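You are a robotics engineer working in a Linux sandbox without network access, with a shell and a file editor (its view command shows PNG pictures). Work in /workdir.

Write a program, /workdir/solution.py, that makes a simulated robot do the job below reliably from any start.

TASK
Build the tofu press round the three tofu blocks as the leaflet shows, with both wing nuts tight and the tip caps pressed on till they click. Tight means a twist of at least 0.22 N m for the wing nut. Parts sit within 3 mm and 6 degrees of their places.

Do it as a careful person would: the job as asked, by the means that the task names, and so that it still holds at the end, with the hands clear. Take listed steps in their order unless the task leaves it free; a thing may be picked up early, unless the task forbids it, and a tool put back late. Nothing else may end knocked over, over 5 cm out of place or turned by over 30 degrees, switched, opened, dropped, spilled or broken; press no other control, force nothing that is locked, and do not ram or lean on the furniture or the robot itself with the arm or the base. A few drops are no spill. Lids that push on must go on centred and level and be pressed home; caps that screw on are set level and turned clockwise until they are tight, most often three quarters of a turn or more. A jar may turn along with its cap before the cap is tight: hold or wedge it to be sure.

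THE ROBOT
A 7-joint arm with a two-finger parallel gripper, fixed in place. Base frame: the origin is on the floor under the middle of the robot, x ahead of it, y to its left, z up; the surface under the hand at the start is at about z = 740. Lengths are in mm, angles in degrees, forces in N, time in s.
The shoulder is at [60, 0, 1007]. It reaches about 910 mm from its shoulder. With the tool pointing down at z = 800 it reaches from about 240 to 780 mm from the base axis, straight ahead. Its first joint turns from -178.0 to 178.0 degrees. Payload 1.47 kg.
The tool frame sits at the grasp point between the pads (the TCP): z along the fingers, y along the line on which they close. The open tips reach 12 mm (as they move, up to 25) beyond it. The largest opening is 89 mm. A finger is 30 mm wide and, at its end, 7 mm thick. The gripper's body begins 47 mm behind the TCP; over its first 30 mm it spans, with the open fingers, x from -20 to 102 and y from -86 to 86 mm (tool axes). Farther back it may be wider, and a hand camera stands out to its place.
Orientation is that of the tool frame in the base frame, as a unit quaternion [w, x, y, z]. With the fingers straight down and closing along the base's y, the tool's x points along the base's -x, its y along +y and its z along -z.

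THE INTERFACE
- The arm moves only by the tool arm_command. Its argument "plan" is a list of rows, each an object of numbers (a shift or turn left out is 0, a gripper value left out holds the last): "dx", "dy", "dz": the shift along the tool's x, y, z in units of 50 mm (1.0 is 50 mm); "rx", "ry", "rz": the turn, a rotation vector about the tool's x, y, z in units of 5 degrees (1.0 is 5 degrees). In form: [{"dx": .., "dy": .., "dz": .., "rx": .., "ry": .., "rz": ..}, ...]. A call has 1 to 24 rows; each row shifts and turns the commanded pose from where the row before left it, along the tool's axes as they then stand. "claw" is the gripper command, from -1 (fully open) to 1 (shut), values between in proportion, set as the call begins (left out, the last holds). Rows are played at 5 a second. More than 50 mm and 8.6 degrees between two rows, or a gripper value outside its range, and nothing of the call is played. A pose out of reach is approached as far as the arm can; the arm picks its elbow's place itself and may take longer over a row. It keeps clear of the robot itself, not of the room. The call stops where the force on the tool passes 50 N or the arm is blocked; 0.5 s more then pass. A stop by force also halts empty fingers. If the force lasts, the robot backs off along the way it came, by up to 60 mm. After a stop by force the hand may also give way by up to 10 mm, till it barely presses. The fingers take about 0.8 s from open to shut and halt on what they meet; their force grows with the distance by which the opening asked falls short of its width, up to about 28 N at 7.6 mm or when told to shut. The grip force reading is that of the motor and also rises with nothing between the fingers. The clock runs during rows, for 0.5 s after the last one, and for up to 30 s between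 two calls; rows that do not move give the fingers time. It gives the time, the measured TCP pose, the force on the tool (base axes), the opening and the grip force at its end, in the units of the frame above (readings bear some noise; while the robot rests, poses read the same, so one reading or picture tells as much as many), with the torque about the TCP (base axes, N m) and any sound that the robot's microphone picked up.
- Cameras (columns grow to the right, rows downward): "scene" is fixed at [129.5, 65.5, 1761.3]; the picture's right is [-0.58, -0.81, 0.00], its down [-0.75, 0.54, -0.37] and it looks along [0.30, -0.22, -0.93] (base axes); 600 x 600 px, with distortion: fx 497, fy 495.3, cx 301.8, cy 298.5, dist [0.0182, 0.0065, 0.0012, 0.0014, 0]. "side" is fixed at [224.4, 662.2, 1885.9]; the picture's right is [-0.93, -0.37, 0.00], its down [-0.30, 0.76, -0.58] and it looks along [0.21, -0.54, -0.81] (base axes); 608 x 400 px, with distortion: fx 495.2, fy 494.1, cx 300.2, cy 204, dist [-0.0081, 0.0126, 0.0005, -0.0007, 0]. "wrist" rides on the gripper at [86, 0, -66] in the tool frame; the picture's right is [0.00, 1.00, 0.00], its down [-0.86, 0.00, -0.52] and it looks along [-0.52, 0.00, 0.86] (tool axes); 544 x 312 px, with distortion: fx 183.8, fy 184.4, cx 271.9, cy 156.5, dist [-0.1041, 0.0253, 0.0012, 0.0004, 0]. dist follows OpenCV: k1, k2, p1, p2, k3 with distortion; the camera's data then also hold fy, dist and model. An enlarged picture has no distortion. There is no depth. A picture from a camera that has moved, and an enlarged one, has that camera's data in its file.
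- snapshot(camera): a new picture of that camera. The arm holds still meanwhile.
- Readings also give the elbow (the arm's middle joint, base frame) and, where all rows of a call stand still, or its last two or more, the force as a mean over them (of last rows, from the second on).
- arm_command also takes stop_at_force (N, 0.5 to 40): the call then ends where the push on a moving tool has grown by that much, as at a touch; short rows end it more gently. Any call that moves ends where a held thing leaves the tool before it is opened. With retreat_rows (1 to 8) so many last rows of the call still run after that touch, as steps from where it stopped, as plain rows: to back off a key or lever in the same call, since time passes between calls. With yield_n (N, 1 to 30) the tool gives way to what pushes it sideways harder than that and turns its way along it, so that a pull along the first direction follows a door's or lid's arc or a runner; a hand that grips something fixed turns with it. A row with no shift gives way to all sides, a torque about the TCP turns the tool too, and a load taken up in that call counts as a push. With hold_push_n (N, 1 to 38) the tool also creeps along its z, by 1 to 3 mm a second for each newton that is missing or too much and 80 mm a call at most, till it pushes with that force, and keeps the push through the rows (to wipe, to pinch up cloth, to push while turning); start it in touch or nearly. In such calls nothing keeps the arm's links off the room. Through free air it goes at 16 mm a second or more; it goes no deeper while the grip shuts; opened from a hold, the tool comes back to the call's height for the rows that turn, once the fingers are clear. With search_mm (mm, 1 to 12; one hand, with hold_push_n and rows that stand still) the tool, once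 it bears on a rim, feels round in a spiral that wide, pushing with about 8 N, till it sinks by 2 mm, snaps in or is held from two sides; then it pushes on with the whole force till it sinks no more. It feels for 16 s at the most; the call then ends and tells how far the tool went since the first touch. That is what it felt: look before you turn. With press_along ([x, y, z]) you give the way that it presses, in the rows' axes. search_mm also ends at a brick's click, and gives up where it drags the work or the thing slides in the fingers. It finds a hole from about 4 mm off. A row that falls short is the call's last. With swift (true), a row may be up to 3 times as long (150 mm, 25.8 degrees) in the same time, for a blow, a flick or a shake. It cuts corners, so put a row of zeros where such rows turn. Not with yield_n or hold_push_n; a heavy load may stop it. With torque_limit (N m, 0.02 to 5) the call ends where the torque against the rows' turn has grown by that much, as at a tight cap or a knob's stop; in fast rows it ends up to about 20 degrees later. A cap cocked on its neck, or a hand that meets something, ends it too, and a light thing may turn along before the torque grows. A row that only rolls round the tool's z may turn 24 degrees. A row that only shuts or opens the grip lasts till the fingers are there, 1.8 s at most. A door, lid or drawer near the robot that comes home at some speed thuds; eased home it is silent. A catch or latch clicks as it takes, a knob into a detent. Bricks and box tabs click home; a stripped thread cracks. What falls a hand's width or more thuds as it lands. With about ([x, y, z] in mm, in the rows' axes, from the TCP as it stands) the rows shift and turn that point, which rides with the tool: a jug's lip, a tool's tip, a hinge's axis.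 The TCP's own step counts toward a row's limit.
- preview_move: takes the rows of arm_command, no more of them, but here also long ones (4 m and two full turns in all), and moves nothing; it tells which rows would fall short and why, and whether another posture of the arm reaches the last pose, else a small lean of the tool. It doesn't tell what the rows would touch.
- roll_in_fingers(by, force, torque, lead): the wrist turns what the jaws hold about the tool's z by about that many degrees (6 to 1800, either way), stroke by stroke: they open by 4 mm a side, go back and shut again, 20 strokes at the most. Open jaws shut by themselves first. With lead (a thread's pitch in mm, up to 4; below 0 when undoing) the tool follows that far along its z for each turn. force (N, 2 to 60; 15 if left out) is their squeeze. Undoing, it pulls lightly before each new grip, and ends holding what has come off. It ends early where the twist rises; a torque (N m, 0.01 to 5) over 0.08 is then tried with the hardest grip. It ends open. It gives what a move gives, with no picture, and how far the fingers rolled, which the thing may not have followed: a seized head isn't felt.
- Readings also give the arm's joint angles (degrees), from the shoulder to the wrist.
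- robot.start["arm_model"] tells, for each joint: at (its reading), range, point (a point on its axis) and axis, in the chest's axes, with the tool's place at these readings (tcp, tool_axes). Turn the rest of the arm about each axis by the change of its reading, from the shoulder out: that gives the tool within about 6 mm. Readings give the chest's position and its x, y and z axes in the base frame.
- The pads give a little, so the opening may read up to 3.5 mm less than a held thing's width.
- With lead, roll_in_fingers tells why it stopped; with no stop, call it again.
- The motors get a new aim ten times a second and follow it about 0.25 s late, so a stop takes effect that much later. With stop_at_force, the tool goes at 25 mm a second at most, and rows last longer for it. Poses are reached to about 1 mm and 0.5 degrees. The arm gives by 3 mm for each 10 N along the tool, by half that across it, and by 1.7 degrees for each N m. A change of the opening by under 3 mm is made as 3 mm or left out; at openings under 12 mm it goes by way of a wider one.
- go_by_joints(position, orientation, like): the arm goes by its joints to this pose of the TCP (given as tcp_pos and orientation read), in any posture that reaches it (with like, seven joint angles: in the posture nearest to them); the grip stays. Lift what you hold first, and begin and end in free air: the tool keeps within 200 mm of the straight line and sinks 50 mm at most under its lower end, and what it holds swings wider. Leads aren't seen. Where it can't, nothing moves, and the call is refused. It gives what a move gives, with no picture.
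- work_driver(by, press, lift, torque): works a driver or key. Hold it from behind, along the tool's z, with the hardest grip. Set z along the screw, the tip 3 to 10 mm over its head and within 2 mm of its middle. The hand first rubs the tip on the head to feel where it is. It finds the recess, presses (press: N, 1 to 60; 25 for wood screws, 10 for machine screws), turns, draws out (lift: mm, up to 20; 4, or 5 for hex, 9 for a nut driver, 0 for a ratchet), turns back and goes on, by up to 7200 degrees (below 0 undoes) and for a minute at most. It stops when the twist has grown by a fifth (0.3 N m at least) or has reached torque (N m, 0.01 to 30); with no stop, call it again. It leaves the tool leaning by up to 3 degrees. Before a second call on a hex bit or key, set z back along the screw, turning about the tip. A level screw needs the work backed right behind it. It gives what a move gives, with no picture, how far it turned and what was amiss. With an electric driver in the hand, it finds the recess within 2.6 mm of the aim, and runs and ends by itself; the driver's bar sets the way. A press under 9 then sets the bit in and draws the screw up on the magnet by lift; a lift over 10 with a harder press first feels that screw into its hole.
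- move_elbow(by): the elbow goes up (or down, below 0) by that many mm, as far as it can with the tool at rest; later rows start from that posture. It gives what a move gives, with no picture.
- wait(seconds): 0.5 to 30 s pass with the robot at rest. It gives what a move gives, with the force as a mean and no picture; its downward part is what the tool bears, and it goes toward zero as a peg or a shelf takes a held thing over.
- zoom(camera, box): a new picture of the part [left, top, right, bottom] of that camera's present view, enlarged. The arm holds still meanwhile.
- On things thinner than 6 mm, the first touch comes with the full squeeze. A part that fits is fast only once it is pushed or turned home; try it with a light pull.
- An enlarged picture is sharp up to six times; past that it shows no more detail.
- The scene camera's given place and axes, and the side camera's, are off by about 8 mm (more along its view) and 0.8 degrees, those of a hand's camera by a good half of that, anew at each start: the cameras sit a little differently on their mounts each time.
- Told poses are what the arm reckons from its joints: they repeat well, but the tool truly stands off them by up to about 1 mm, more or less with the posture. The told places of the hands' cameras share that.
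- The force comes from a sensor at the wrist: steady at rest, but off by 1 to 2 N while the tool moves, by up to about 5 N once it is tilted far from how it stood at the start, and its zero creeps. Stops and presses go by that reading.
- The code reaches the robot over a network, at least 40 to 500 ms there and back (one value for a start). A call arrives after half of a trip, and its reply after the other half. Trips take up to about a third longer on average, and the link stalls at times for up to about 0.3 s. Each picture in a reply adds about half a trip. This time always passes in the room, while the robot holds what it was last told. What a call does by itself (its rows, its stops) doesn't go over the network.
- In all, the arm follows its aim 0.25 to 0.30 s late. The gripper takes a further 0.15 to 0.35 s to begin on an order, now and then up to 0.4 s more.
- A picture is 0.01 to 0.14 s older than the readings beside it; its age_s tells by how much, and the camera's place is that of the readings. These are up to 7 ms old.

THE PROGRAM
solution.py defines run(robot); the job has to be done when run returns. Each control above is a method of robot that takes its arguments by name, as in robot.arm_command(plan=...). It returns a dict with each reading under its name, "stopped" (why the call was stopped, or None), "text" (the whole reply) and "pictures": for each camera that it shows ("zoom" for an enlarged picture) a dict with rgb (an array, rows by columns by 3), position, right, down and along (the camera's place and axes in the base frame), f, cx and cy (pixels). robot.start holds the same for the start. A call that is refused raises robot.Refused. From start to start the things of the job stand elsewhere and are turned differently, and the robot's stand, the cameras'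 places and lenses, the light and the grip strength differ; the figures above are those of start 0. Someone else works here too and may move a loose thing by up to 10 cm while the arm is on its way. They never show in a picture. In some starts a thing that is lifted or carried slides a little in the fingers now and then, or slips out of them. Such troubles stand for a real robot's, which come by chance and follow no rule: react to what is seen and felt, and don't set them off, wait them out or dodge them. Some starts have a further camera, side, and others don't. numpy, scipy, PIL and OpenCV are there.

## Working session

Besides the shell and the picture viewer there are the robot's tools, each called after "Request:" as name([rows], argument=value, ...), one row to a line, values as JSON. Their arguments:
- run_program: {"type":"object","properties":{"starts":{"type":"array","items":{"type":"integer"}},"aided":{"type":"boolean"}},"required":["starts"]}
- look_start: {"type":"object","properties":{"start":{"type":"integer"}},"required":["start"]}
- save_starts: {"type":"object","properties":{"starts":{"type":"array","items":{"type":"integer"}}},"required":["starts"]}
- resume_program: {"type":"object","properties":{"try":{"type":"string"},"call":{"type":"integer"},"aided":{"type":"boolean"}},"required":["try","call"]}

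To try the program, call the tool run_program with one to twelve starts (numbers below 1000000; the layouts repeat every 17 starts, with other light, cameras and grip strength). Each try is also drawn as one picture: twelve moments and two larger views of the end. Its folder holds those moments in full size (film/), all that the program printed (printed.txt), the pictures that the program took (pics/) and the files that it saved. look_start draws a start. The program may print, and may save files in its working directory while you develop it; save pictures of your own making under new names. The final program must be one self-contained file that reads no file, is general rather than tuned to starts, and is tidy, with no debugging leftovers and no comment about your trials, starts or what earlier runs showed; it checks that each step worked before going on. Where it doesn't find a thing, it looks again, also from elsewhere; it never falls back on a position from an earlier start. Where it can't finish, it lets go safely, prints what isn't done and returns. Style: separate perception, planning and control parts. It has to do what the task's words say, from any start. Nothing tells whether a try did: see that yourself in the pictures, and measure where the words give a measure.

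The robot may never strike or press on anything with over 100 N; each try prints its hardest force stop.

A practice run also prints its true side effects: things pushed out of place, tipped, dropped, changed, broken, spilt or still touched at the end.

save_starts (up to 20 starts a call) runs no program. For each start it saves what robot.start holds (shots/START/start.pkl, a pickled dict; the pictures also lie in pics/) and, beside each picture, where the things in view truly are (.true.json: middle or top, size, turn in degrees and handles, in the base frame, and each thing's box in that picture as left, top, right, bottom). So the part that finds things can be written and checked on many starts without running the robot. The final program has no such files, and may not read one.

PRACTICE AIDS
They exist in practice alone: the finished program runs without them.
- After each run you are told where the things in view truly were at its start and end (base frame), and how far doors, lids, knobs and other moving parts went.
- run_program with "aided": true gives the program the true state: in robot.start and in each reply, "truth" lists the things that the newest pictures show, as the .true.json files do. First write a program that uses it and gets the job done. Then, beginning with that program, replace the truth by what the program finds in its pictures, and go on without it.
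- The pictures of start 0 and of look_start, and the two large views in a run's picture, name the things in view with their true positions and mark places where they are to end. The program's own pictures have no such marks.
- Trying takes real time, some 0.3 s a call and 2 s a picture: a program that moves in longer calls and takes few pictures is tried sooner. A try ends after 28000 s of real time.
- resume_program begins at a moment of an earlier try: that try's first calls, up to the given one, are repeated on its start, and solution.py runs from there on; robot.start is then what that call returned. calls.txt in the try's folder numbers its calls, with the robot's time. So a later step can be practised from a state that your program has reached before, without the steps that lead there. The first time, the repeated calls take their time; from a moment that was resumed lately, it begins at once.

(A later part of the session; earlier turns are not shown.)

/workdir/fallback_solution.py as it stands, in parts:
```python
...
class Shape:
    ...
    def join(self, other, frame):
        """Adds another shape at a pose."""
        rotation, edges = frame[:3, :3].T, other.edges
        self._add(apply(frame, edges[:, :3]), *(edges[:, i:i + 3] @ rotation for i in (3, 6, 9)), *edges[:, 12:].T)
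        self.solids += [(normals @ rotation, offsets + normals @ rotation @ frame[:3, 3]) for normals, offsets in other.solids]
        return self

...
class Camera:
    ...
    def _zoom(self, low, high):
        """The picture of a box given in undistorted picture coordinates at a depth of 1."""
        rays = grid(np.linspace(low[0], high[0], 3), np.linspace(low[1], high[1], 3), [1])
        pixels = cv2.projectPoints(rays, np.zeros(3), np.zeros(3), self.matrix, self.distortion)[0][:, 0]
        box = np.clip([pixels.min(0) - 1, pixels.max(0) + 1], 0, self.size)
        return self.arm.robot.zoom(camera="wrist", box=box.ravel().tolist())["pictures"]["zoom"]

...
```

```bash
cd /workdir && cat src/h_search.py; python -m pyflakes solution.py 2>&1 | head; awk 'length>125' solution.py | wc -l; awk '{ if (length>m) m=length } END {print m}' solution.py; grep -n "open(\|pickle\|import \|print(" solution.py
```

```text
from g_control import *  # BUILD-DROP

# ======================================================================================
# The job: looking for things
# ======================================================================================


def drum(centre, radius, heights):
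    return np.array([centre + turn(Z, angle) @ [radius, 0, height] for angle in range(0, 360, 30) for height in heights])


class Scout:
    """Takes the wrist camera round and keeps the world up to date."""

    OVERVIEW_HEIGHT, PATCH_RADIUS = 470.0, 230.0

    def __init__(self, arm, world):
        self.arm, self.world, self.camera = arm, world, Camera(arm)

    def _bearing(self, point):
        return heading(self.world.kinematics.outward(point))

    def _view_from(self, tool, points, tiles):
        """A list with the view from a pose; it is empty if the hand can't get there."""
        try:
            if tool is None:
                return []
            self.arm.travel(self.world, tool)
        except Setback:
            return []
        if self.arm.opening < WIDEST - 5:
            self.arm.grip(WIDEST)
        self.arm.rest()
        view = self.camera.view(points, tiles)
        view.screens += [(shape, frame) for shape, frame in self.world.fixtures if shape is LEAFLET.shape]
        return [view]

    def _views_round(self, target, distance, directions, points, tiles, subject=None):
        views = []
        for direction in directions:
            used = [view.camera[:3, 3] - target for view in views]
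            views += self._view_from(plan_view(self.world, target, distance, direction, unlike=used, subject=subject),
                                     points, tiles)
        return views

    def _overview(self, bearing, aside=0):
        reach, pitch = (400, 27) if aside else (460, 45)
        position = self.world.kinematics.shoulder * [1, 1, 0] + turn(Z, bearing + aside) @ [reach, 0, self.world.table]
        tool = pose(position + self.OVERVIEW_HEIGHT * Z, pointing_down(bearing + aside / 2) @ turn(Y, pitch))
        return self._view_from(tool, None, 4)

    def _table(self, step, heights=(0,), radius=950):
        return self.world.spots(self.world.kinematics.shoulder, radius, step, heights)

    def _spot_base(self, bearing):
        """Looks in one direction after another till the base is in view."""
        for aside in (0, 35, -35, 70, -70, 105, -105):
            for view in self._overview(bearing + aside):
                view.tint = mat_tint([view], self._table(10))
                for fit in find(BASE, [view], self._table(BASE.grain), play=3, least=FAIR):
                    eye = view.camera[:3, 3]
                    position = eye + (fit.frame[:3, 3] - eye) * (self.world.table - eye[2]) / (fit.frame[2, 3] - eye[2])
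                    yield pose(position, turn(Z, heading(fit.frame[:3, 0])))

    def survey(self, bearing):
        """Finds the base, the camera's true mount, the mats, the leaflet and the parts."""
        world, camera = self.world, self.camera
        for world.base in self._spot_base(bearing):
            middle = world.base[:3, 3] + 50 * Z
            bearing = self._bearing(middle)
            overviews = [view for aside in (-28, 0, 28) for view in self._overview(bearing, aside)]
            outline, views = np.vstack([drum(middle, 150, [-45]), drum(middle, 115, [100])]), []
            for side, roll in ((-90, -150), (180, -75), (-90, 0), (90, 0), (180, 75), (90, 150)):
                views += self._view_from(plan_view(world, middle, 370, leaning(bearing + side, 31), (roll, 0.7 * roll)),
                                         outline, 2)
            camera.align(views + overviews)
            fit, mount = calibrate(views + overviews, world.base)
            if fit.edges > FAIR:
                break
        else:
            raise Setback("the base of the press was not found")
        world.base, world.table = fit.frame, fit.frame[2, 3] - 0.4
        camera.mount, camera.tint = mount, mat_tint(overviews, self._table(10))
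        for view in overviews:
            view.tint = camera.tint
        self._find_furniture(overviews)
        mats, views = sorted((frame for _, frame in world.mats), key=lambda frame: gap(frame, self.arm.tool)[0]), []
        for mat in mats:
            views += self._patch_views(mat[:3, 3])
            self._find_rack(mat, views[-3:])
        self._collect(views, [mat[:3, 3] for mat in mats], self.PATCH_RADIUS, GOOD)
        self._collect(overviews, [world.kinematics.shoulder], 950, GOOD)
        for view in views:
            view.screens += world.things()
        self._collect(views, [mat[:3, 3] for mat in mats], self.PATCH_RADIUS, FAIR)

    def _find_furniture(self, overviews):
        world = self.world
        for fit in find(LEAFLET, [overviews[len(overviews) // 2]], self._table(LEAFLET.grain, radius=1100), play=2):
            world.fixtures.append((LEAFLET.shape, judged(LEAFLET, fit.frame, overviews, (6, 4, 2, 1)).frame))
        for view in overviews:
            view.screens += world.fixtures
        for fit in find(MAT, overviews, self._table(MAT.grain), 2, least=FAIR):
            position = (*fit.frame[:2, 3], world.table + MAT_THICKNESS / 2)
            world.mats.append((MAT.shape, pose(position, turn(Z, heading(fit.frame[:3, 0])))))

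    def _find_rack(self, mat, views):
        rack = rack_shape()
        fit = max((fit_shape(rack, mat @ twin, views, (3, 2, 1, 0.6), (mat @ twin, stiffness(1, 0.1))) for twin in MAT.twins()),
                  key=lambda fit: fit.edges)
        if fit.edges > 0.15:
            self.world.fixtures.append((rack, fit.frame))

    def _collect(self, views, centres, radius, least):
        """Adds to the world the parts that the views show round some points and that it still lacks."""
        world = self.world
        for kind in sorted(LEAFLET_ORDER, key=lambda kind: -kind.radius):
            if views and world.missing(kind):
                spots = np.vstack([world.spots(centre, radius, kind.grain, kind.levels) for centre in centres])
                for fit in find(kind, views, spots, world.missing(kind), world.things() + world.fixtures[:1], least=least):
                    world.parts.append(Part(kind, world.rested(kind, fit.frame)))

    def _patch_views(self, centre, turned=0):
        """Looks over a patch of the table from three sides."""
        target = np.append(centre[:2], self.world.table + MAT_THICKNESS)
        sides = [leaning(self._bearing(target) + side + turned, 21) for side in (90, 180, -90)]
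        return self._views_round(target, 470, sides, drum(target, self.PATCH_RADIUS, (0, 30)), 4)

    def _sightings(self, kind, centre, thorough):
        """Fits of a part round a point: lying as usual and then, if thorough, at any height and turned in any way."""
        world, views = self.world, self._patch_views(centre)
        known = world.things() + world.fixtures[:1]
        if views:
            yield from find(kind, views, world.spots(centre, self.PATCH_RADIUS, kind.grain, kind.levels), 1, known, least=FAIR)
        if views and thorough:
            views += self._patch_views(centre, 45)
            for view in views:
                view.screens += world.things()
            coarse = max(kind.grain, kind.radius / 7)
            for ups, grain, radius in ((None, kind.grain, 200), (all_ups(kind), coarse, 150)):
                yield from find(kind, views, world.perches(centre, radius, grain, kind.radius), 2, known, least=FAIR, ups=ups, grain=grain)

    def search(self, kind, near, place):
        """Looks for a missing part: at its place, round a point, on the press and the mats, and then all over the table."""
        world, base = self.world, self.world.base[:3, 3]
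        part = Part(kind, self.examine(Part(kind, world.base @ place, place)) if world.over_base(pose(near)) else None)
        if part.frame is not None and self.inspect(part):
            return world.parts.append(part)
        patches = [patch for patch in self._table(260, radius=800) if abs(wrap(self._bearing(patch) - self._bearing(base))) < 85]
        patches.sort(key=lambda patch: np.linalg.norm(patch - near))
        likely = [near] + [spot for spot in [base] + [frame[:3, 3] for _, frame in world.mats] if (spot != near).any()]
        for centre, thorough in [(spot, True) for spot in likely] + [(patch, False) for patch in patches]:
            for fit in self._sightings(kind, centre, thorough):
                part = Part(kind, fit.frame)
                if self.inspect(part):
                    return world.parts.append(part)
        raise Setback(f"the {kind.name} was not found")

    def _close_views(self, part, turned=0):
        kind, frame = part.kind, part.frame
        bearing, tilt = heading(frame[:3, 0]) + 50, 24
        if kind.round:
            bearing, tilt = (heading(frame[:3, 2]), 34) if abs(frame[2, 2]) < 0.5 else (self._bearing(frame[:3, 3]) + 90, 24)
        points = drum(frame[:3, 3], kind.radius + 12, (-kind.radius / 3, kind.radius / 3))
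        sides = [leaning(bearing + side + turned, tilt) for side in (0, 180)]
        views = self._views_round(frame[:3, 3], 165 + kind.radius, sides, points, 1, part)
        for view in views:
            view.screens += self._near(part)
        return views

    def _near(self, part):
        return [(shape, frame) for shape, frame in self.world.things(part) if gap(frame, part.frame)[0] < 170]

    def inspect(self, part):
        """Measures a loose part from close by. Returns the views, or None if it is not there."""
        for turned in (0, 80):
            views = self._close_views(part, turned)
            if views:
                fit = polished(part.kind, part.frame, views, self.world.table)
                if fit.score < SURE or part.kind.mismatch(fit.frame, part.frame) > 8:
                    spots = self.world.spots(part.frame[:3, 3], 20 + part.kind.radius / 2, part.kind.grain, part.kind.levels)
                    fit = max([fit] + find(part.kind, views, spots, 1, self._near(part)), key=lambda fit: fit.score)
                if fit.score > GOOD:
                    part.frame = self.world.rested(part.kind, fit.frame)
                    return views
                if fit.score < FAIR / 2:
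                    break
        return None

    def glance(self, part, views):
        """A last look from where the hand stands. Returns the part's pose, or None if it is no longer there."""
        kind = part.kind
        view = self.camera.view(apply(part.frame, kind.shape.corners * 1.2))
        view.screens += self._near(part)
        alone = judged(kind, part.frame, [view], (1.5, 1, 0.6), (part.frame, stiffness(0.2, 0.3)))
        if alone.edges < FAIR or kind.mismatch(alone.frame, part.frame) > 3:
            return None
        return self.world.rested(kind, fit_shape(kind.shape, part.frame, views + [view], (0.8, 0.5, 0.4),
                                                 (part.frame, stiffness(1, (0.03, 0.03, 1)))).frame)

    def held(self, part, load, proof):
        """Where a held part sits in the hand."""
        view = self.camera.view(apply(self.arm.tool @ load, part.kind.shape.corners * (1 + 12 / part.kind.radius)),
                                1 + 2 * (part.kind.radius > 50))
        return fit_in_hand(part.kind, load, view, proof)

    def check_base(self, part, load):
        """The base's pose as seen from where the hand stands with a part, or None if it is no longer there."""
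        world, press = self.world, self.world.press()
        view = self.camera.view(apply(world.base, BASE.shape.skin), 4)
        view.screens += [(part.kind.shape, view.tool @ load)]
        kept, *others = [fit_on_table(press, world.base @ pose(shift), [view]) for shift in grid((0, -5, 5), (0, -5, 5), [0])]
        whole = max([kept] + others, key=lambda fit: fit.edges + 0.06 * (fit is kept))
        view.screens += [(other.kind.shape, other.frame) for other in world.parts if other.place is not None]
        if view.shows(apply(world.base, BASE.shape.skin)).mean() < 0.1:
            return world.base
        fit = fit_on_table(BASE.shape, whole.frame, [view])
        base = self._on_table(fit.frame, unit((view.tool @ load - view.camera)[:3, 3] - 15 * Z))
        return base if fit.edges > FAIR and gap(base, world.base)[0] < 2.5 else None

    def _on_table(self, base, sight=-Z):
        """A measured pose of the base, levelled and brought to the table's height along the line of sight."""
        height = self.world.base[2, 3]
        position = base[:3, 3] + sight * (height - base[2, 3]) / min(sight[2], -0.6)
        return pose((*position[:2], height), turn(Z, heading(base[:3, 0])))

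    def find_base_again(self):
        """Looks whether the press still stands where it stood, and follows it if not."""
        world = self.world
        for turned in (0, 45):
            views = self._patch_views(world.base[:3, 3], turned)
            fit = views and follow(world.press(), world.base, views, 120, range(-30, 31, 2))
            if fit and fit.edges > FAIR:
                return world.set_base(self._on_table(fit.frame))
        raise Setback("the base of the press was not found")

    def examine(self, part):
        """The pose of a part that has been put in its place or above it, or None if it is not seen there."""
        kind, seat = part.kind, pose((self.world.base @ part.place)[:3, 3], part.frame[:3, :3])
        starts = [shifted(seat, height * Z) @ pose(rotation=turn(Z, angle))
                  for height in np.arange(0, max(kind.slides) + 9, 3) for angle in range(0, 180, 20 if kind is NUT else 180)]
        for turned in (0, 80, 40):
            views = self._close_views(part, turned)
            fit = max((fit_shape(kind.shape, start, views, (2, 1.5, 1, 0.6, 0.4), (start, stiffness(0.5, (0.5, 0.5, 5))), 0.1)
                       for start in starts), key=lambda fit: fit.edges)
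            if fit.edges > FAIR:
                return kind.righted(fit.frame)
        return None
python3.13: No module named pyflakes
18
139
6:import collections
7:import functools
8:import itertools
9:from dataclasses import dataclass, field
11:import cv2
12:import numpy as np
13:from scipy.spatial.transform import Rotation
2419:        print("The press is built: both wing nuts are tight and both caps have clicked on.")
2421:        print(f"Stopped: {trouble}. Not built in: {', '.join(kind.name for kind, _ in builder.open_places())}.")
2426:        print(f"The hand is not clear: {trouble}.")
```

Request:
run_program(starts=[165,166,167,168,169,170])

```text
start 165: the program ran to its end; ended at 2057 s after 1031 calls; force stops 0; side effects: none; picture: runs/043_start165/film.png
truly, at the start (base frame, mm): tofu press base middle [470.0, -40.0, 815.0], turned -178.0 degrees; drain plate middle [488.0, -255.0, 755.0], turned -90.0 degrees; tofu block middle [691.0, -252.0, 761.0], turned 71.0 degrees; tofu block middle [760.0, -347.0, 761.0], turned 63.0 degrees; tofu block middle [664.0, -344.0, 761.0], turned 143.0 degrees; long wall middle [517.0, 225.0, 780.0], turned -83.0 degrees; short wall middle [398.0, 209.0, 780.0], turned -83.0 degrees; long wall middle [577.0, 232.0, 780.0], turned -83.0 degrees; short wall middle [458.0, 217.0, 780.0], turned -83.0 degrees; press block middle [488.0, -378.0, 766.0], turned 0.0 degrees; cross bar middle [326.0, 240.0, 764.0], turned 91.0 degrees; nylon washer middle [392.0, -207.0, 754.0], turned 6.0 degrees; nylon washer middle [400.0, -300.0, 754.0], turned -5.0 degrees; wing nut middle [465.0, -450.0, 749.0], turned 176.0 degrees; tip cap middle [368.0, -400.0, 758.0], turned -123.0 degrees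; wing nut middle [334.0, -246.0, 760.0], turned 151.0 degrees
truly, at the end (base frame, mm): tofu press base middle [470.0, -41.0, 815.0], turned -178.0 degrees; drain plate middle [470.0, -41.0, 761.0], turned 2.0 degrees; tofu block middle [470.0, -41.0, 787.0], turned -178.0 degrees; tofu block middle [503.0, -40.0, 787.0], turned -178.0 degrees; tofu block middle [438.0, -42.0, 787.0], turned -178.0 degrees; long wall middle [471.0, -75.0, 786.0], turned -178.0 degrees; short wall middle [412.0, -42.0, 786.0], turned 92.0 degrees; long wall middle [469.0, -7.0, 786.0], turned -179.0 degrees; short wall middle [528.0, -39.0, 786.0], turned 91.0 degrees; press block middle [471.0, -41.0, 824.0], turned 2.0 degrees; cross bar middle [471.0, -41.0, 846.0], turned 1.0 degrees; nylon washer middle [373.0, -44.0, 856.0], turned 44.0 degrees; nylon washer middle [568.0, -38.0, 856.0], turned 46.0 degrees; wing nut middle [568.0, -38.0, 870.0], turned -67.0 degrees; tip cap middle [372.0, -44.0, 890.0], turned -62.0 degrees; wing nut middle [372.0, -44.0, 870.0], turned -99.0 degrees
The press is built: both wing nuts are tight and both caps have clicked on.

start 166: the program ran to its end; ended at 1795 s after 1058 calls; force stops 0; side effects: none; picture: runs/043_start166/film.png
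truly, at the start (base frame, mm): tofu press base middle [393.0, 432.0, 815.0], turned 40.0 degrees; drain plate middle [559.0, 275.0, 755.0], turned -43.0 degrees; tofu block middle [686.0, 366.0, 765.0], turned -109.0 degrees; tofu block middle [795.0, 258.0, 765.0], turned 64.0 degrees; tofu block middle [719.0, 278.0, 771.0], turned 165.0 degrees; long wall middle [209.0, 654.0, 780.0], turned -48.0 degrees; short wall middle [121.0, 573.0, 780.0], turned -48.0 degrees; long wall middle [253.0, 694.0, 780.0], turned -48.0 degrees; short wall middle [165.0, 613.0, 780.0], turned -48.0 degrees; press block middle [683.0, 132.0, 764.0], turned 56.0 degrees; cross bar middle [48.0, 494.0, 751.0], turned 132.0 degrees; nylon washer middle [520.0, 39.0, 751.0], turned 43.0 degrees; nylon washer middle [558.0, 183.0, 754.0], turned 52.0 degrees; wing nut middle [590.0, 71.0, 760.0], turned -132.0 degrees; tip cap middle [432.0, 207.0, 758.0], turned -178.0 degrees; wing nut middle [410.0, 122.0, 749.0], turned -43.0 degrees
truly, at the end (base frame, mm): tofu press base middle [392.0, 432.0, 815.0], turned 40.0 degrees; drain plate middle [392.0, 432.0, 761.0], turned 40.0 degrees; tofu block middle [367.0, 410.0, 787.0], turned -140.0 degrees; tofu block middle [417.0, 452.0, 787.0], turned -140.0 degrees; tofu block middle [393.0, 432.0, 787.0], turned -140.0 degrees; long wall middle [414.0, 406.0, 786.0], turned -140.0 degrees; short wall middle [348.0, 394.0, 786.0], turned -50.0 degrees; long wall middle [370.0, 458.0, 786.0], turned -140.0 degrees; short wall middle [437.0, 470.0, 786.0], turned -50.0 degrees; press block middle [393.0, 432.0, 824.0], turned 40.0 degrees; cross bar middle [393.0, 432.0, 846.0], turned 40.0 degrees; nylon washer middle [317.0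, 369.0, 856.0], turned 55.0 degrees; nylon washer middle [467.0, 495.0, 856.0], turned 70.0 degrees; wing nut middle [467.0, 495.0, 870.0], turned -70.0 degrees; tip cap middle [318.0, 369.0, 890.0], turned -145.0 degrees; wing nut middle [318.0, 369.0, 870.0], turned -114.0 degrees
The press is built: both wing nuts are tight and both caps have clicked on.

start 167: the program ran to its end; ended at 1930 s after 1102 calls; force stops 0; side effects: none; picture: runs/043_start167/film.png
truly, at the start (base frame, mm): tofu press base middle [410.0, 260.0, 815.0], turned 39.0 degrees; drain plate middle [596.0, 165.0, 755.0], turned -45.0 degrees; tofu block middle [707.0, 298.0, 755.0], turned -164.0 degrees; tofu block middle [769.0, 230.0, 755.0], turned -154.0 degrees; tofu block middle [833.0, 86.0, 755.0], turned -15.0 degrees; long wall middle [271.0, 565.0, 780.0], turned -30.0 degrees; short wall middle [211.0, 461.0, 780.0], turned -30.0 degrees; long wall middle [301.0, 617.0, 780.0], turned -30.0 degrees; short wall middle [241.0, 513.0, 780.0], turned -30.0 degrees; press block middle [683.0, 78.0, 766.0], turned 45.0 degrees; cross bar middle [181.0, 409.0, 764.0], turned -30.0 degrees; nylon washer middle [533.0, 89.0, 754.0], turned 172.0 degrees; nylon washer middle [459.0, 111.0, 754.0], turned 137.0 degrees; wing nut middle [721.0, 20.0, 754.0], turned 141.0 degrees; tip cap middle [575.0, 60.0, 758.0], turned -81.0 degrees; wing nut middle [646.0, 6.0, 760.0], turned 135.0 degrees
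truly, at the end (base frame, mm): tofu press base middle [410.0, 260.0, 815.0], turned 39.0 degrees; drain plate middle [409.0, 260.0, 761.0], turned 39.0 degrees; tofu block middle [410.0, 261.0, 787.0], turned -141.0 degrees; tofu block middle [384.0, 239.0, 787.0], turned -141.0 degrees; tofu block middle [436.0, 281.0, 787.0], turned 39.0 degrees; long wall middle [431.0, 234.0, 786.0], turned -141.0 degrees; short wall middle [364.0, 224.0, 786.0], turned 129.0 degrees; long wall middle [388.0, 287.0, 786.0], turned -141.0 degrees; short wall middle [455.0, 297.0, 786.0], turned 129.0 degrees; press block middle [411.0, 261.0, 824.0], turned 39.0 degrees; cross bar middle [410.0, 261.0, 846.0], turned -141.0 degrees; nylon washer middle [486.0, 322.0, 856.0], turned -167.0 degrees; nylon washer middle [333.0, 198.0, 856.0], turned 157.0 degrees; wing nut middle [486.0, 322.0, 870.0], turned -152.0 degrees; tip cap middle [333.0, 199.0, 890.0], turned -53.0 degrees; wing nut middle [333.0, 199.0, 870.0], turned 104.0 degrees
The press is built: both wing nuts are tight and both caps have clicked on.

start 168: the program ran to its end; ended at 1681 s after 1031 calls; force stops 0; side effects: none; picture: runs/043_start168/film.png
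truly, at the start (base frame, mm): tofu press base middle [485.0, -48.0, 815.0], turned 165.0 degrees; drain plate middle [327.0, -465.0, 751.0], turned 96.0 degrees; tofu block middle [597.0, -226.0, 761.0], turned -12.0 degrees; tofu block middle [585.0, -310.0, 767.0], turned -108.0 degrees; tofu block middle [488.0, -469.0, 761.0], turned -3.0 degrees; long wall middle [480.0, 269.0, 780.0], turned -97.0 degrees; short wall middle [361.0, 284.0, 780.0], turned -97.0 degrees; long wall middle [540.0, 262.0, 780.0], turned -97.0 degrees; short wall middle [420.0, 277.0, 780.0], turned -97.0 degrees; press block middle [414.0, -295.0, 766.0], turned 96.0 degrees; cross bar middle [301.0, 292.0, 764.0], turned -97.0 degrees; nylon washer middle [238.0, -280.0, 751.0], turned 111.0 degrees; nylon washer middle [418.0, -382.0, 754.0], turned 22.0 degrees; wing nut middle [335.0, -330.0, 760.0], turned 79.0 degrees; tip cap middle [317.0, -207.0, 758.0], turned 101.0 degrees; wing nut middle [436.0, -465.0, 750.0], turned 169.0 degrees
truly, at the end (base frame, mm): tofu press base middle [485.0, -49.0, 815.0], turned 165.0 degrees; drain plate middle [485.0, -49.0, 761.0], turned 165.0 degrees; tofu block middle [486.0, -49.0, 787.0], turned -15.0 degrees; tofu block middle [517.0, -57.0, 787.0], turned -15.0 degrees; tofu block middle [454.0, -40.0, 787.0], turned -15.0 degrees; long wall middle [494.0, -16.0, 786.0], turned 165.0 degrees; short wall middle [541.0, -64.0, 786.0], turned -105.0 degrees; long wall middle [476.0, -81.0, 786.0], turned 165.0 degrees; short wall middle [430.0, -34.0, 786.0], turned -105.0 degrees; press block middle [486.0, -49.0, 824.0], turned 164.0 degrees; cross bar middle [486.0, -49.0, 846.0], turned 165.0 degrees; nylon washer middle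 [580.0, -75.0, 856.0], turned 103.0 degrees; nylon washer middle [390.0, -23.0, 856.0], turned 74.0 degrees; wing nut middle [580.0, -75.0, 870.0], turned 80.0 degrees; tip cap middle [580.0, -75.0, 890.0], turned 138.0 degrees; wing nut middle [391.0, -23.0, 870.0], turned -101.0 degrees
The press is built: both wing nuts are tight and both caps have clicked on.

start 169: the program ran to its end; ended at 2004 s after 1099 calls; force stops 0; side effects: none; picture: runs/043_start169/film.png
truly, at the start (base frame, mm): tofu press base middle [381.0, 430.0, 815.0], turned -170.0 degrees; drain plate middle [596.0, 306.0, 755.0], turned -45.0 degrees; tofu block middle [772.0, 450.0, 761.0], turned -41.0 degrees; tofu block middle [631.0, 376.0, 771.0], turned 33.0 degrees; tofu block middle [745.0, 298.0, 771.0], turned 55.0 degrees; long wall middle [241.0, 750.0, 780.0], turned -36.0 degrees; short wall middle [170.0, 653.0, 780.0], turned -36.0 degrees; long wall middle [276.0, 798.0, 780.0], turned -36.0 degrees; short wall middle [206.0, 701.0, 780.0], turned -36.0 degrees; press block middle [649.0, 71.0, 762.0], turned 39.0 degrees; cross bar middle [135.0, 604.0, 764.0], turned -36.0 degrees; nylon washer middle [651.0, 194.0, 754.0], turned 79.0 degrees; nylon washer middle [492.0, 238.0, 754.0], turned 9.0 degrees; wing nut middle [585.0, 119.0, 760.0], turned -82.0 degrees; tip cap middle [704.0, 182.0, 758.0], turned 39.0 degrees; wing nut middle [620.0, 217.0, 760.0], turned -137.0 degrees
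truly, at the end (base frame, mm): tofu press base middle [381.0, 430.0, 815.0], turned -170.0 degrees; drain plate middle [381.0, 430.0, 761.0], turned 10.0 degrees; tofu block middle [414.0, 436.0, 787.0], turned 10.0 degrees; tofu block middle [381.0, 430.0, 787.0], turned 10.0 degrees; tofu block middle [350.0, 425.0, 787.0], turned 9.0 degrees; long wall middle [387.0, 397.0, 786.0], turned -170.0 degrees; short wall middle [324.0, 420.0, 786.0], turned -80.0 degrees; long wall middle [376.0, 464.0, 786.0], turned -170.0 degrees; short wall middle [439.0, 440.0, 786.0], turned -80.0 degrees; press block middle [381.0, 430.0, 824.0], turned 10.0 degrees; cross bar middle [381.0, 430.0, 846.0], turned -170.0 degrees; nylon washer middle [478.0, 448.0, 856.0], turned 121.0 degrees; nylon washer middle [284.0, 412.0, 856.0], turned 33.0 degrees; wing nut middle [285.0, 413.0, 870.0], turned -52.0 degrees; tip cap middle [285.0, 413.0, 890.0], turned 78.0 degrees; wing nut middle [478.0, 447.0, 870.0], turned -50.0 degrees
The press is built: both wing nuts are tight and both caps have clicked on.

start 170: the program ran to its end; ended at 1629 s after 1002 calls; force stops 0; side effects: none; picture: runs/043_start170/film.png
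truly, at the start (base frame, mm): tofu press base middle [543.0, -77.0, 815.0], turned 3.0 degrees; drain plate middle [488.0, -255.0, 755.0], turned -90.0 degrees; tofu block middle [594.0, -314.0, 771.0], turned 104.0 degrees; tofu block middle [750.0, -271.0, 761.0], turned -149.0 degrees; tofu block middle [604.0, -460.0, 761.0], turned -114.0 degrees; long wall middle [513.0, 210.0, 780.0], turned -88.0 degrees; short wall middle [393.0, 206.0, 780.0], turned -88.0 degrees; long wall middle [573.0, 213.0, 780.0], turned -88.0 degrees; short wall middle [453.0, 208.0, 780.0], turned -88.0 degrees; press block middle [422.0, -466.0, 762.0], turned 142.0 degrees; cross bar middle [300.0, 175.0, 760.0], turned 107.0 degrees; nylon washer middle [445.0, -342.0, 754.0], turned 37.0 degrees; nylon washer middle [300.0, -349.0, 754.0], turned 161.0 degrees; wing nut middle [303.0, -449.0, 752.0], turned 85.0 degrees; tip cap middle [326.0, -268.0, 758.0], turned 117.0 degrees; wing nut middle [391.0, -278.0, 760.0], turned 176.0 degrees
truly, at the end (base frame, mm): tofu press base middle [543.0, -77.0, 815.0], turned 3.0 degrees; drain plate middle [542.0, -78.0, 761.0], turned 3.0 degrees; tofu block middle [543.0, -77.0, 787.0], turned -176.0 degrees; tofu block middle [576.0, -75.0, 787.0], turned 3.0 degrees; tofu block middle [510.0, -79.0, 787.0], turned 3.0 degrees; long wall middle [545.0, -111.0, 786.0], turned -177.0 degrees; short wall middle [485.0, -80.0, 786.0], turned 93.0 degrees; long wall middle [541.0, -44.0, 786.0], turned -177.0 degrees; short wall middle [601.0, -74.0, 786.0], turned 93.0 degrees; press block middle [543.0, -78.0, 824.0], turned -177.0 degrees; cross bar middle [543.0, -77.0, 846.0], turned 3.0 degrees; nylon washer middle [641.0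, -73.0, 856.0], turned 61.0 degrees; nylon washer middle [445.0, -83.0, 856.0], turned -161.0 degrees; wing nut middle [641.0, -72.0, 870.0], turned 67.0 degrees; tip cap middle [445.0, -83.0, 890.0], turned 148.0 degrees; wing nut middle [445.0, -83.0, 870.0], turned -128.0 degrees
The press is built: both wing nuts are tight and both caps have clicked on.
```

Request:
run_program(starts=[171,172,173,174,175,176])

```text
start 171: the program ran to its end; ended at 1833 s after 1118 calls; force stops 0; side effects: none; picture: runs/044_start171/film.png
truly, at the start (base frame, mm): tofu press base middle [490.0, 409.0, 815.0], turned 143.0 degrees; drain plate middle [580.0, 209.0, 755.0], turned -136.0 degrees; tofu block middle [677.0, 301.0, 771.0], turned 82.0 degrees; tofu block middle [768.0, 280.0, 761.0], turned -143.0 degrees; tofu block middle [704.0, 228.0, 771.0], turned 150.0 degrees; long wall middle [248.0, 640.0, 780.0], turned -37.0 degrees; short wall middle [177.0, 544.0, 780.0], turned -37.0 degrees; long wall middle [284.0, 688.0, 780.0], turned -37.0 degrees; short wall middle [213.0, 592.0, 780.0], turned -37.0 degrees; press block middle [730.0, 81.0, 766.0], turned 81.0 degrees; cross bar middle [201.0, 432.0, 761.0], turned 159.0 degrees; nylon washer middle [467.0, 100.0, 754.0], turned 170.0 degrees; nylon washer middle [532.0, 76.0, 754.0], turned -125.0 degrees; wing nut middle [682.0, 11.0, 760.0], turned 126.0 degrees; tip cap middle [649.0, -35.0, 758.0], turned -94.0 degrees; wing nut middle [569.0, 103.0, 760.0], turned 115.0 degrees
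truly, at the end (base frame, mm): tofu press base middle [490.0, 410.0, 815.0], turned 143.0 degrees; drain plate middle [490.0, 410.0, 761.0], turned 143.0 degrees; tofu block middle [517.0, 391.0, 787.0], turned 143.0 degrees; tofu block middle [463.0, 430.0, 787.0], turned 143.0 degrees; tofu block middle [490.0, 410.0, 787.0], turned 143.0 degrees; long wall middle [510.0, 437.0, 786.0], turned 143.0 degrees; short wall middle [536.0, 375.0, 786.0], turned -127.0 degrees; long wall middle [470.0, 382.0, 786.0], turned 143.0 degrees; short wall middle [444.0, 445.0, 786.0], turned -127.0 degrees; press block middle [490.0, 410.0, 824.0], turned -37.0 degrees; cross bar middle [489.0, 409.0, 846.0], turned -37.0 degrees; nylon washer middle [568.0, 350.0, 856.0], turned 178.0 degrees; nylon washer middle [411.0, 469.0, 856.0], turned -85.0 degrees; wing nut middle [412.0, 469.0, 870.0], turned 125.0 degrees; tip cap middle [412.0, 469.0, 890.0], turned -41.0 degrees; wing nut middle [568.0, 351.0, 870.0], turned 104.0 degrees
The press is built: both wing nuts are tight and both caps have clicked on.

start 172: the program ran to its end; ended at 1825 s after 1020 calls; force stops 0; side effects: none; picture: runs/044_start172/film.png
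truly, at the start (base frame, mm): tofu press base middle [425.0, -18.0, 815.0], turned -11.0 degrees; drain plate middle [407.0, -199.0, 755.0], turned 159.0 degrees; tofu block middle [535.0, -215.0, 771.0], turned 70.0 degrees; tofu block middle [539.0, -306.0, 771.0], turned -18.0 degrees; tofu block middle [673.0, -302.0, 761.0], turned 113.0 degrees; long wall middle [468.0, 295.0, 780.0], turned -79.0 degrees; short wall middle [350.0, 272.0, 780.0], turned -79.0 degrees; long wall middle [527.0, 307.0, 780.0], turned -79.0 degrees; short wall middle [409.0, 284.0, 780.0], turned -79.0 degrees; press block middle [438.0, -378.0, 766.0], turned 0.0 degrees; cross bar middle [291.0, 260.0, 764.0], turned -79.0 degrees; nylon washer middle [239.0, -200.0, 751.0], turned 161.0 degrees; nylon washer middle [421.0, -300.0, 754.0], turned -53.0 degrees; wing nut middle [341.0, -465.0, 750.0], turned 114.0 degrees; tip cap middle [295.0, -283.0, 758.0], turned -103.0 degrees; wing nut middle [249.0, -449.0, 752.0], turned -71.0 degrees
truly, at the end (base frame, mm): tofu press base middle [425.0, -18.0, 815.0], turned -11.0 degrees; drain plate middle [425.0, -18.0, 761.0], turned 169.0 degrees; tofu block middle [424.0, -18.0, 787.0], turned 169.0 degrees; tofu block middle [458.0, -24.0, 787.0], turned -11.0 degrees; tofu block middle [393.0, -12.0, 787.0], turned 169.0 degrees; long wall middle [431.0, 16.0, 786.0], turned 169.0 degrees; short wall middle [481.0, -29.0, 786.0], turned -101.0 degrees; long wall middle [418.0, -51.0, 786.0], turned 169.0 degrees; short wall middle [368.0, -7.0, 786.0], turned -101.0 degrees; press block middle [425.0, -18.0, 824.0], turned -11.0 degrees; cross bar middle [425.0, -18.0, 846.0], turned 169.0 degrees; nylon washer middle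 [522.0, -36.0, 856.0], turned -156.0 degrees; nylon washer middle [329.0, 0.0, 856.0], turned -8.0 degrees; wing nut middle [329.0, 0.0, 870.0], turned 65.0 degrees; tip cap middle [521.0, -36.0, 890.0], turned -55.0 degrees; wing nut middle [521.0, -36.0, 870.0], turned -103.0 degrees
The press is built: both wing nuts are tight and both caps have clicked on.

start 173: the program ran to its end; ended at 1812 s after 1022 calls; force stops 0; side effects: none; picture: runs/044_start173/film.png
truly, at the start (base frame, mm): tofu press base middle [517.0, 364.0, 815.0], turned -38.0 degrees; drain plate middle [653.0, 175.0, 755.0], turned -45.0 degrees; tofu block middle [738.0, 259.0, 771.0], turned -53.0 degrees; tofu block middle [747.0, 190.0, 771.0], turned -45.0 degrees; tofu block middle [881.0, 182.0, 761.0], turned -45.0 degrees; long wall middle [279.0, 599.0, 780.0], turned -37.0 degrees; short wall middle [206.0, 504.0, 780.0], turned -37.0 degrees; long wall middle [315.0, 647.0, 780.0], turned -37.0 degrees; short wall middle [242.0, 551.0, 780.0], turned -37.0 degrees; press block middle [789.0, 58.0, 766.0], turned -145.0 degrees; cross bar middle [170.0, 456.0, 764.0], turned -37.0 degrees; nylon washer middle [740.0, -45.0, 744.0], turned -42.0 degrees; nylon washer middle [491.0, 55.0, 751.0], turned 83.0 degrees; wing nut middle [568.0, 67.0, 760.0], turned -45.0 degrees; tip cap middle [630.0, -68.0, 758.0], turned 126.0 degrees; wing nut middle [677.0, 15.0, 760.0], turned -96.0 degrees
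truly, at the end (base frame, mm): tofu press base middle [517.0, 364.0, 815.0], turned -38.0 degrees; drain plate middle [516.0, 364.0, 761.0], turned -38.0 degrees; tofu block middle [542.0, 344.0, 787.0], turned 143.0 degrees; tofu block middle [517.0, 364.0, 787.0], turned -38.0 degrees; tofu block middle [491.0, 384.0, 787.0], turned -38.0 degrees; long wall middle [537.0, 391.0, 786.0], turned 143.0 degrees; short wall middle [563.0, 328.0, 786.0], turned -127.0 degrees; long wall middle [496.0, 337.0, 786.0], turned 143.0 degrees; short wall middle [471.0, 399.0, 786.0], turned -127.0 degrees; press block middle [516.0, 364.0, 824.0], turned 143.0 degrees; cross bar middle [517.0, 363.0, 846.0], turned 142.0 degrees; nylon washer middle [439.0, 423.0, 856.0], turned 5.0 degrees; nylon washer middle [595.0, 303.0, 856.0], turned 68.0 degrees; wing nut middle [594.0, 304.0, 870.0], turned -77.0 degrees; tip cap middle [439.0, 424.0, 890.0], turned -171.0 degrees; wing nut middle [439.0, 424.0, 870.0], turned -61.0 degrees
The press is built: both wing nuts are tight and both caps have clicked on.

start 174: the program ran to its end; ended at 1818 s after 1058 calls; force stops 0; side effects: none; picture: runs/044_start174/film.png
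truly, at the start (base frame, mm): tofu press base middle [536.0, 278.0, 815.0], turned 77.0 degrees; drain plate middle [667.0, 94.0, 755.0], turned -45.0 degrees; tofu block middle [868.0, 296.0, 761.0], turned 98.0 degrees; tofu block middle [824.0, 50.0, 771.0], turned -175.0 degrees; tofu block middle [742.0, 230.0, 766.0], turned 106.0 degrees; long wall middle [328.0, 503.0, 780.0], turned -58.0 degrees; short wall middle [227.0, 439.0, 780.0], turned -58.0 degrees; long wall middle [379.0, 535.0, 780.0], turned -58.0 degrees; short wall middle [277.0, 471.0, 780.0], turned -58.0 degrees; press block middle [781.0, -30.0, 766.0], turned -31.0 degrees; cross bar middle [152.0, 362.0, 752.0], turned -56.0 degrees; nylon washer middle [585.0, 84.0, 754.0], turned 31.0 degrees; nylon washer middle [494.0, -7.0, 754.0], turned -14.0 degrees; wing nut middle [661.0, 6.0, 760.0], turned -128.0 degrees; tip cap middle [653.0, -69.0, 758.0], turned 116.0 degrees; wing nut middle [563.0, -71.0, 760.0], turned 81.0 degrees
truly, at the end (base frame, mm): tofu press base middle [537.0, 278.0, 815.0], turned 77.0 degrees; drain plate middle [536.0, 278.0, 761.0], turned 77.0 degrees; tofu block middle [544.0, 310.0, 787.0], turned -103.0 degrees; tofu block middle [530.0, 246.0, 787.0], turned 77.0 degrees; tofu block middle [537.0, 278.0, 787.0], turned 77.0 degrees; long wall middle [570.0, 271.0, 786.0], turned -103.0 degrees; short wall middle [524.0, 221.0, 786.0], turned 168.0 degrees; long wall middle [504.0, 286.0, 786.0], turned -103.0 degrees; short wall middle [549.0, 335.0, 786.0], turned 168.0 degrees; press block middle [537.0, 278.0, 824.0], turned 77.0 degrees; cross bar middle [537.0, 278.0, 846.0], turned -103.0 degrees; nylon washer middle [558.0, 373.0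, 856.0], turned 65.0 degrees; nylon washer middle [516.0, 183.0, 856.0], turned 17.0 degrees; wing nut middle [558.0, 374.0, 870.0], turned -68.0 degrees; tip cap middle [515.0, 182.0, 890.0], turned 156.0 degrees; wing nut middle [515.0, 182.0, 870.0], turned 114.0 degrees
The press is built: both wing nuts are tight and both caps have clicked on.

start 175: the program ran to its end; ended at 1690 s after 1110 calls; force stops 0; side effects: none; picture: runs/044_start175/film.png
truly, at the start (base frame, mm): tofu press base middle [533.0, -25.0, 815.0], turned 127.0 degrees; drain plate middle [488.0, -255.0, 755.0], turned -90.0 degrees; tofu block middle [607.0, -230.0, 771.0], turned -179.0 degrees; tofu block middle [624.0, -318.0, 769.0], turned 129.0 degrees; tofu block middle [506.0, -372.0, 771.0], turned -43.0 degrees; long wall middle [538.0, 309.0, 780.0], turned -95.0 degrees; short wall middle [419.0, 320.0, 780.0], turned -95.0 degrees; long wall middle [598.0, 303.0, 780.0], turned -95.0 degrees; short wall middle [479.0, 314.0, 780.0], turned -95.0 degrees; press block middle [411.0, -412.0, 766.0], turned -56.0 degrees; cross bar middle [359.0, 326.0, 764.0], turned -95.0 degrees; nylon washer middle [368.0, -213.0, 754.0], turned 143.0 degrees; nylon washer middle [289.0, -326.0, 751.0], turned -114.0 degrees; wing nut middle [316.0, -234.0, 760.0], turned -40.0 degrees; tip cap middle [430.0, -247.0, 758.0], turned 85.0 degrees; wing nut middle [391.0, -289.0, 760.0], turned -10.0 degrees
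truly, at the end (base frame, mm): tofu press base middle [533.0, -25.0, 815.0], turned 127.0 degrees; drain plate middle [533.0, -25.0, 761.0], turned -53.0 degrees; tofu block middle [552.0, -51.0, 787.0], turned -53.0 degrees; tofu block middle [513.0, 1.0, 787.0], turned -53.0 degrees; tofu block middle [533.0, -25.0, 787.0], turned -53.0 degrees; long wall middle [560.0, -4.0, 786.0], turned 127.0 degrees; short wall middle [568.0, -71.0, 786.0], turned -142.0 degrees; long wall middle [505.0, -45.0, 786.0], turned 127.0 degrees; short wall middle [498.0, 22.0, 786.0], turned -143.0 degrees; press block middle [533.0, -25.0, 824.0], turned -53.0 degrees; cross bar middle [533.0, -25.0, 846.0], turned 127.0 degrees; nylon washer middle [591.0, -103.0, 856.0], turned 160.0 degrees; nylon washer middle [474.0, 53.0, 856.0], turned -114.0 degrees; wing nut middle [592.0, -103.0, 870.0], turned 74.0 degrees; tip cap middle [592.0, -103.0, 890.0], turned 115.0 degrees; wing nut middle [474.0, 53.0, 870.0], turned 86.0 degrees
The press is built: both wing nuts are tight and both caps have clicked on.

start 176: the program ran to its end; ended at 1850 s after 1092 calls; force stops 0; side effects: none; picture: runs/044_start176/film.png
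truly, at the start (base frame, mm): tofu press base middle [397.0, 339.0, 815.0], turned 28.0 degrees; drain plate middle [521.0, 162.0, 755.0], turned -78.0 degrees; tofu block middle [784.0, 282.0, 761.0], turned -40.0 degrees; tofu block middle [686.0, 281.0, 767.0], turned 84.0 degrees; tofu block middle [595.0, 305.0, 771.0], turned -112.0 degrees; long wall middle [204.0, 623.0, 780.0], turned -56.0 degrees; short wall middle [105.0, 555.0, 780.0], turned -56.0 degrees; long wall middle [253.0, 657.0, 780.0], turned -56.0 degrees; short wall middle [154.0, 589.0, 780.0], turned -56.0 degrees; press block middle [648.0, 113.0, 766.0], turned 45.0 degrees; cross bar middle [55.0, 521.0, 764.0], turned -56.0 degrees; nylon washer middle [498.0, 11.0, 754.0], turned 130.0 degrees; nylon washer middle [479.0, 71.0, 754.0], turned -159.0 degrees; wing nut middle [395.0, 110.0, 760.0], turned 45.0 degrees; tip cap middle [679.0, 68.0, 758.0], turned -114.0 degrees; wing nut middle [568.0, -76.0, 750.0], turned -164.0 degrees
truly, at the end (base frame, mm): tofu press base middle [397.0, 339.0, 815.0], turned 28.0 degrees; drain plate middle [396.0, 339.0, 761.0], turned -152.0 degrees; tofu block middle [426.0, 353.0, 787.0], turned -152.0 degrees; tofu block middle [368.0, 324.0, 787.0], turned -152.0 degrees; tofu block middle [397.0, 340.0, 787.0], turned -153.0 degrees; long wall middle [412.0, 309.0, 786.0], turned -152.0 degrees; short wall middle [345.0, 312.0, 786.0], turned -62.0 degrees; long wall middle [381.0, 369.0, 786.0], turned -152.0 degrees; short wall middle [448.0, 366.0, 786.0], turned -62.0 degrees; press block middle [397.0, 339.0, 824.0], turned 28.0 degrees; cross bar middle [396.0, 339.0, 846.0], turned -153.0 degrees; nylon washer middle [483.0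, 385.0, 856.0], turned -134.0 degrees; nylon washer middle [310.0, 293.0, 856.0], turned -122.0 degrees; wing nut middle [310.0, 294.0, 870.0], turned 124.0 degrees; tip cap middle [484.0, 385.0, 890.0], turned -80.0 degrees; wing nut middle [484.0, 385.0, 870.0], turned -59.0 degrees
The press is built: both wing nuts are tight and both caps have clicked on.
```

```bash
cd /workdir; ls runs/044_start171; ls runs/044_start171/film; ls runs/044_start171/pics | wc -l; ls runs/044_start171/pics | tail -5; head -c 1500 runs/044_start171/calls.txt; echo ...; tail -n 30 runs/044_start171/calls.txt | cut -c1-220; for d in runs/043_* runs/044_*; do cmp $d/solution.py solution.py; done; md5sum solution.py
```

```text
calls.txt
film
film.png
pics
printed.txt
solution.py
00_0s.png
01_51s.png
02_117s.png
03_190s.png
04_299s.png
05_460s.png
06_638s.png
07_877s.png
08_1082s.png
09_1340s.png
10_1566s.png
11_1833s.png
608
921_zoom.png
931_zoom.json
931_zoom.png
934_zoom.json
934_zoom.png
1 3.6 s go_by_joints
2 4.7 s wait
3 4.9 s zoom
4 5.1 s zoom
5 5.4 s zoom
6 5.6 s zoom
7 13.1 s go_by_joints
8 14.3 s wait
9 14.5 s zoom
10 14.7 s zoom
11 14.9 s zoom
12 15.2 s zoom
13 16.9 s go_by_joints
14 18.0 s wait
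15 18.2 s zoom
16 18.4 s zoom
17 18.6 s zoom
18 18.9 s zoom
19 20.8 s go_by_joints
20 21.9 s wait
21 22.1 s zoom
22 22.3 s zoom
23 22.5 s zoom
24 22.8 s zoom
25 25.9 s go_by_joints
26 27.1 s wait
27 27.2 s zoom
28 27.5 s zoom
29 30.7 s go_by_joints
30 31.9 s wait
31 32.0 s zoom
32 32.2 s zoom
33 36.2 s go_by_joints
34 37.6 s wait
35 37.8 s zoom
36 38.0 s zoom
37 40.4 s go_by_joints
38 41.5 s wait
39 41.7 s zoom
40 41.9 s zoom
41 46.0 s go_by_joints
42 47.1 s wait
43 47.3 s zoom
44 47.5 s zoom
45 49.9 s go_by_joints
46 51.1 s wait
47 51.2 s zoom
48 51.5 s zoom
49 61.2 s go_by_joints
50 62.4 s wait
51 62.6 s zoom
52 62.8 s zoom
53 63.1 s zoom
54 63.3 s zoom
55 66.1 s go_by_joints
56 67.3 s wait
57 67.5 s zoom
58 67.7 s zoom
59 67.9 s zoom
60 68.2 s zoom
61 70.3 s go_by_joints
62 71.4 s wait
63 71.6 s zoom
64 71.8 s zoom
65 72.1 s zoom
66 72.3 s zoom
67 74.4 s go_by_joints
68 75.6 s wait
69 75.7 s zoom
70 76.0 s zoom
71 76.2 s zoom
72 76.5 s zoom
73 78.8 s go_by_joints
74 79.9 s wait
75 80.1 s zoom
76 80.3 s zoom
77 80.6 s zoom
78 80.8 s zoom
79 83.1 s go_by_joints
80 84.2 s wait
81 84.4 s zoom
82 84.6 s zoom
83 84.9 s zoom
84 85.1 s zoom
85 117.2 s go_by_joints
86 118.3 s wait
87 118.5 s zoom
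88 121.1 s go_by_joints
89 122.3 s wait
90 122.4 s zoom
91 124.5 s arm_...
1089 1792.5 s wait
1090 1792.6 s zoom
1091 1795.0 s arm_command
1092 1796.6 s go_by_joints
1093 1797.8 s wait
1094 1801.0 s arm_command
1095 1802.4 s arm_command
1096 1803.7 s arm_command
1097 1805.0 s arm_command
1098 1806.3 s arm_command
1099 1807.7 s arm_command
1100 1809.0 s arm_command
1101 1810.3 s arm_command
1102 1811.6 s arm_command
1103 1812.9 s arm_command
1104 1814.2 s arm_command
1105 1815.6 s arm_command
1106 1816.9 s arm_command
1107 1818.2 s arm_command
1108 1819.5 s arm_command
1109 1821.9 s arm_command
1110 1823.6 s go_by_joints
1111 1825.5 s arm_command
1112 1826.7 s wait
1113 1826.9 s zoom
1114 1829.2 s go_by_joints
1115 1830.4 s wait
1116 1830.5 s zoom
1117 1832.3 s go_by_joints
1118 1833.2 s arm_command
b1d7c57ee8670a9fbb82abefc5580f9f  solution.py
```

```bash
cd /workdir && cat > /tmp/pat.py <<'E'
import glob,re,sys
for d in sorted(glob.glob('/workdir/runs/04[234]_*')):
    s=''.join({'go_by_joints':'G','wait':'w','zoom':'z','arm_command':'a','move_elbow':'e'}[l.split()[3]] for l in open(d+'/calls.txt') if l[0].isdigit())
    hits=[m for m in re.finditer(r'(?:G+a?wz{3,4}){3,}',s) if m.start()>95]
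    print(d[-12:],len(s),*[f'{m.start()}:{s[m.start()-16:m.start()]}|{len(re.findall("wzzz",m[0]))}' for m in hits])
E
python /tmp/pat.py; python tools/sb.py 042
cat > /tmp/mont.py <<'E'
import glob,re,cv2,numpy as np
rows=[]
for d in sorted(glob.glob('/workdir/runs/04[34]_*')):
    L=[l.split() for l in open(d+'/calls.txt') if l[0].isdigit()]
    s=''.join({'go_by_joints':'G','wait':'w','zoom':'z','arm_command':'a','move_elbow':'e'}[l[3]] for l in L)
    # the looks that follow each of the last two presses
    ends=[m.end() for m in re.finditer(r'Gwa{6,}G+a?wzG+wz',s)][-2:]
    tiles=[]
    for e in ends:
        f=glob.glob(f'{d}/pics/*{e}_zoom.png'); f=[x for x in f if int(x.split('/')[-1].split('_')[0])==e]
        im=cv2.imread(f[0]) if f else np.zeros((156,272,3),np.uint8)
        im=cv2.resize(im,(272,156),interpolation=cv2.INTER_AREA); cv2.putText(im,f'{d[-3:]} #{e}',(4,14),0,0.45,(0,255,255),1); tiles.append(im)
    while len(tiles)<2: tiles.append(np.zeros((156,272,3),np.uint8))
    rows.append(np.hstack(tiles))
cv2.imwrite('/workdir/pics/final_caps.png',np.vstack([np.hstack(rows[i:i+2]) for i in range(0,12,2)]))
E
python /tmp/mont.py
```

```text
042_start159 1012 235:wzGwzaGwzGawzGwz|3
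042_start160 1212 121:zzzzzaaawzzzaaaa|3 481:zaGwzaaaawzzzawa|3 824:GwzaGwzaaaawzawa|3
042_start161 990
042_start162 1132
042_start163 1055 455:zaGwzaaaawzzzawa|3
042_start164 1033 250:wzGwzaGwzGawzGwz|3
043_start165 1030
043_start166 1058
043_start167 1102
043_start168 1031 412:wzGwzaGwzaaaaawa|3
043_start169 1099
043_start170 1002
044_start171 1118 229:wzzzzzaaaawzaaaa|3
044_start172 1020 187:wzGwzaGwzGawzGwz|3
044_start173 1022
044_start174 1057
044_start175 1110 151:aaaaawwawwawzawa|3 203:aaaaawwawwawzawa|3 849:wzGwzaGwzGawzGwz|3
044_start176 1092 510:wzGwzaGwzaaaaawa|3 556:zaGwzaaaawzzzawa|3
042_159 |T moved@227x2
042_160 |P slid@104 |T stage@265x2 |L slip@480 |N slip@823
042_161 |T stage@250
042_162 |T stage@202 slip@277x2 |C stage@994 slip@1015 refused@1024 a move was refused (it found no@1024 stage@1069
042_163 refused@79 a move was refused (it found no@79 |S slip@455
042_164 |T moved@242x2
```

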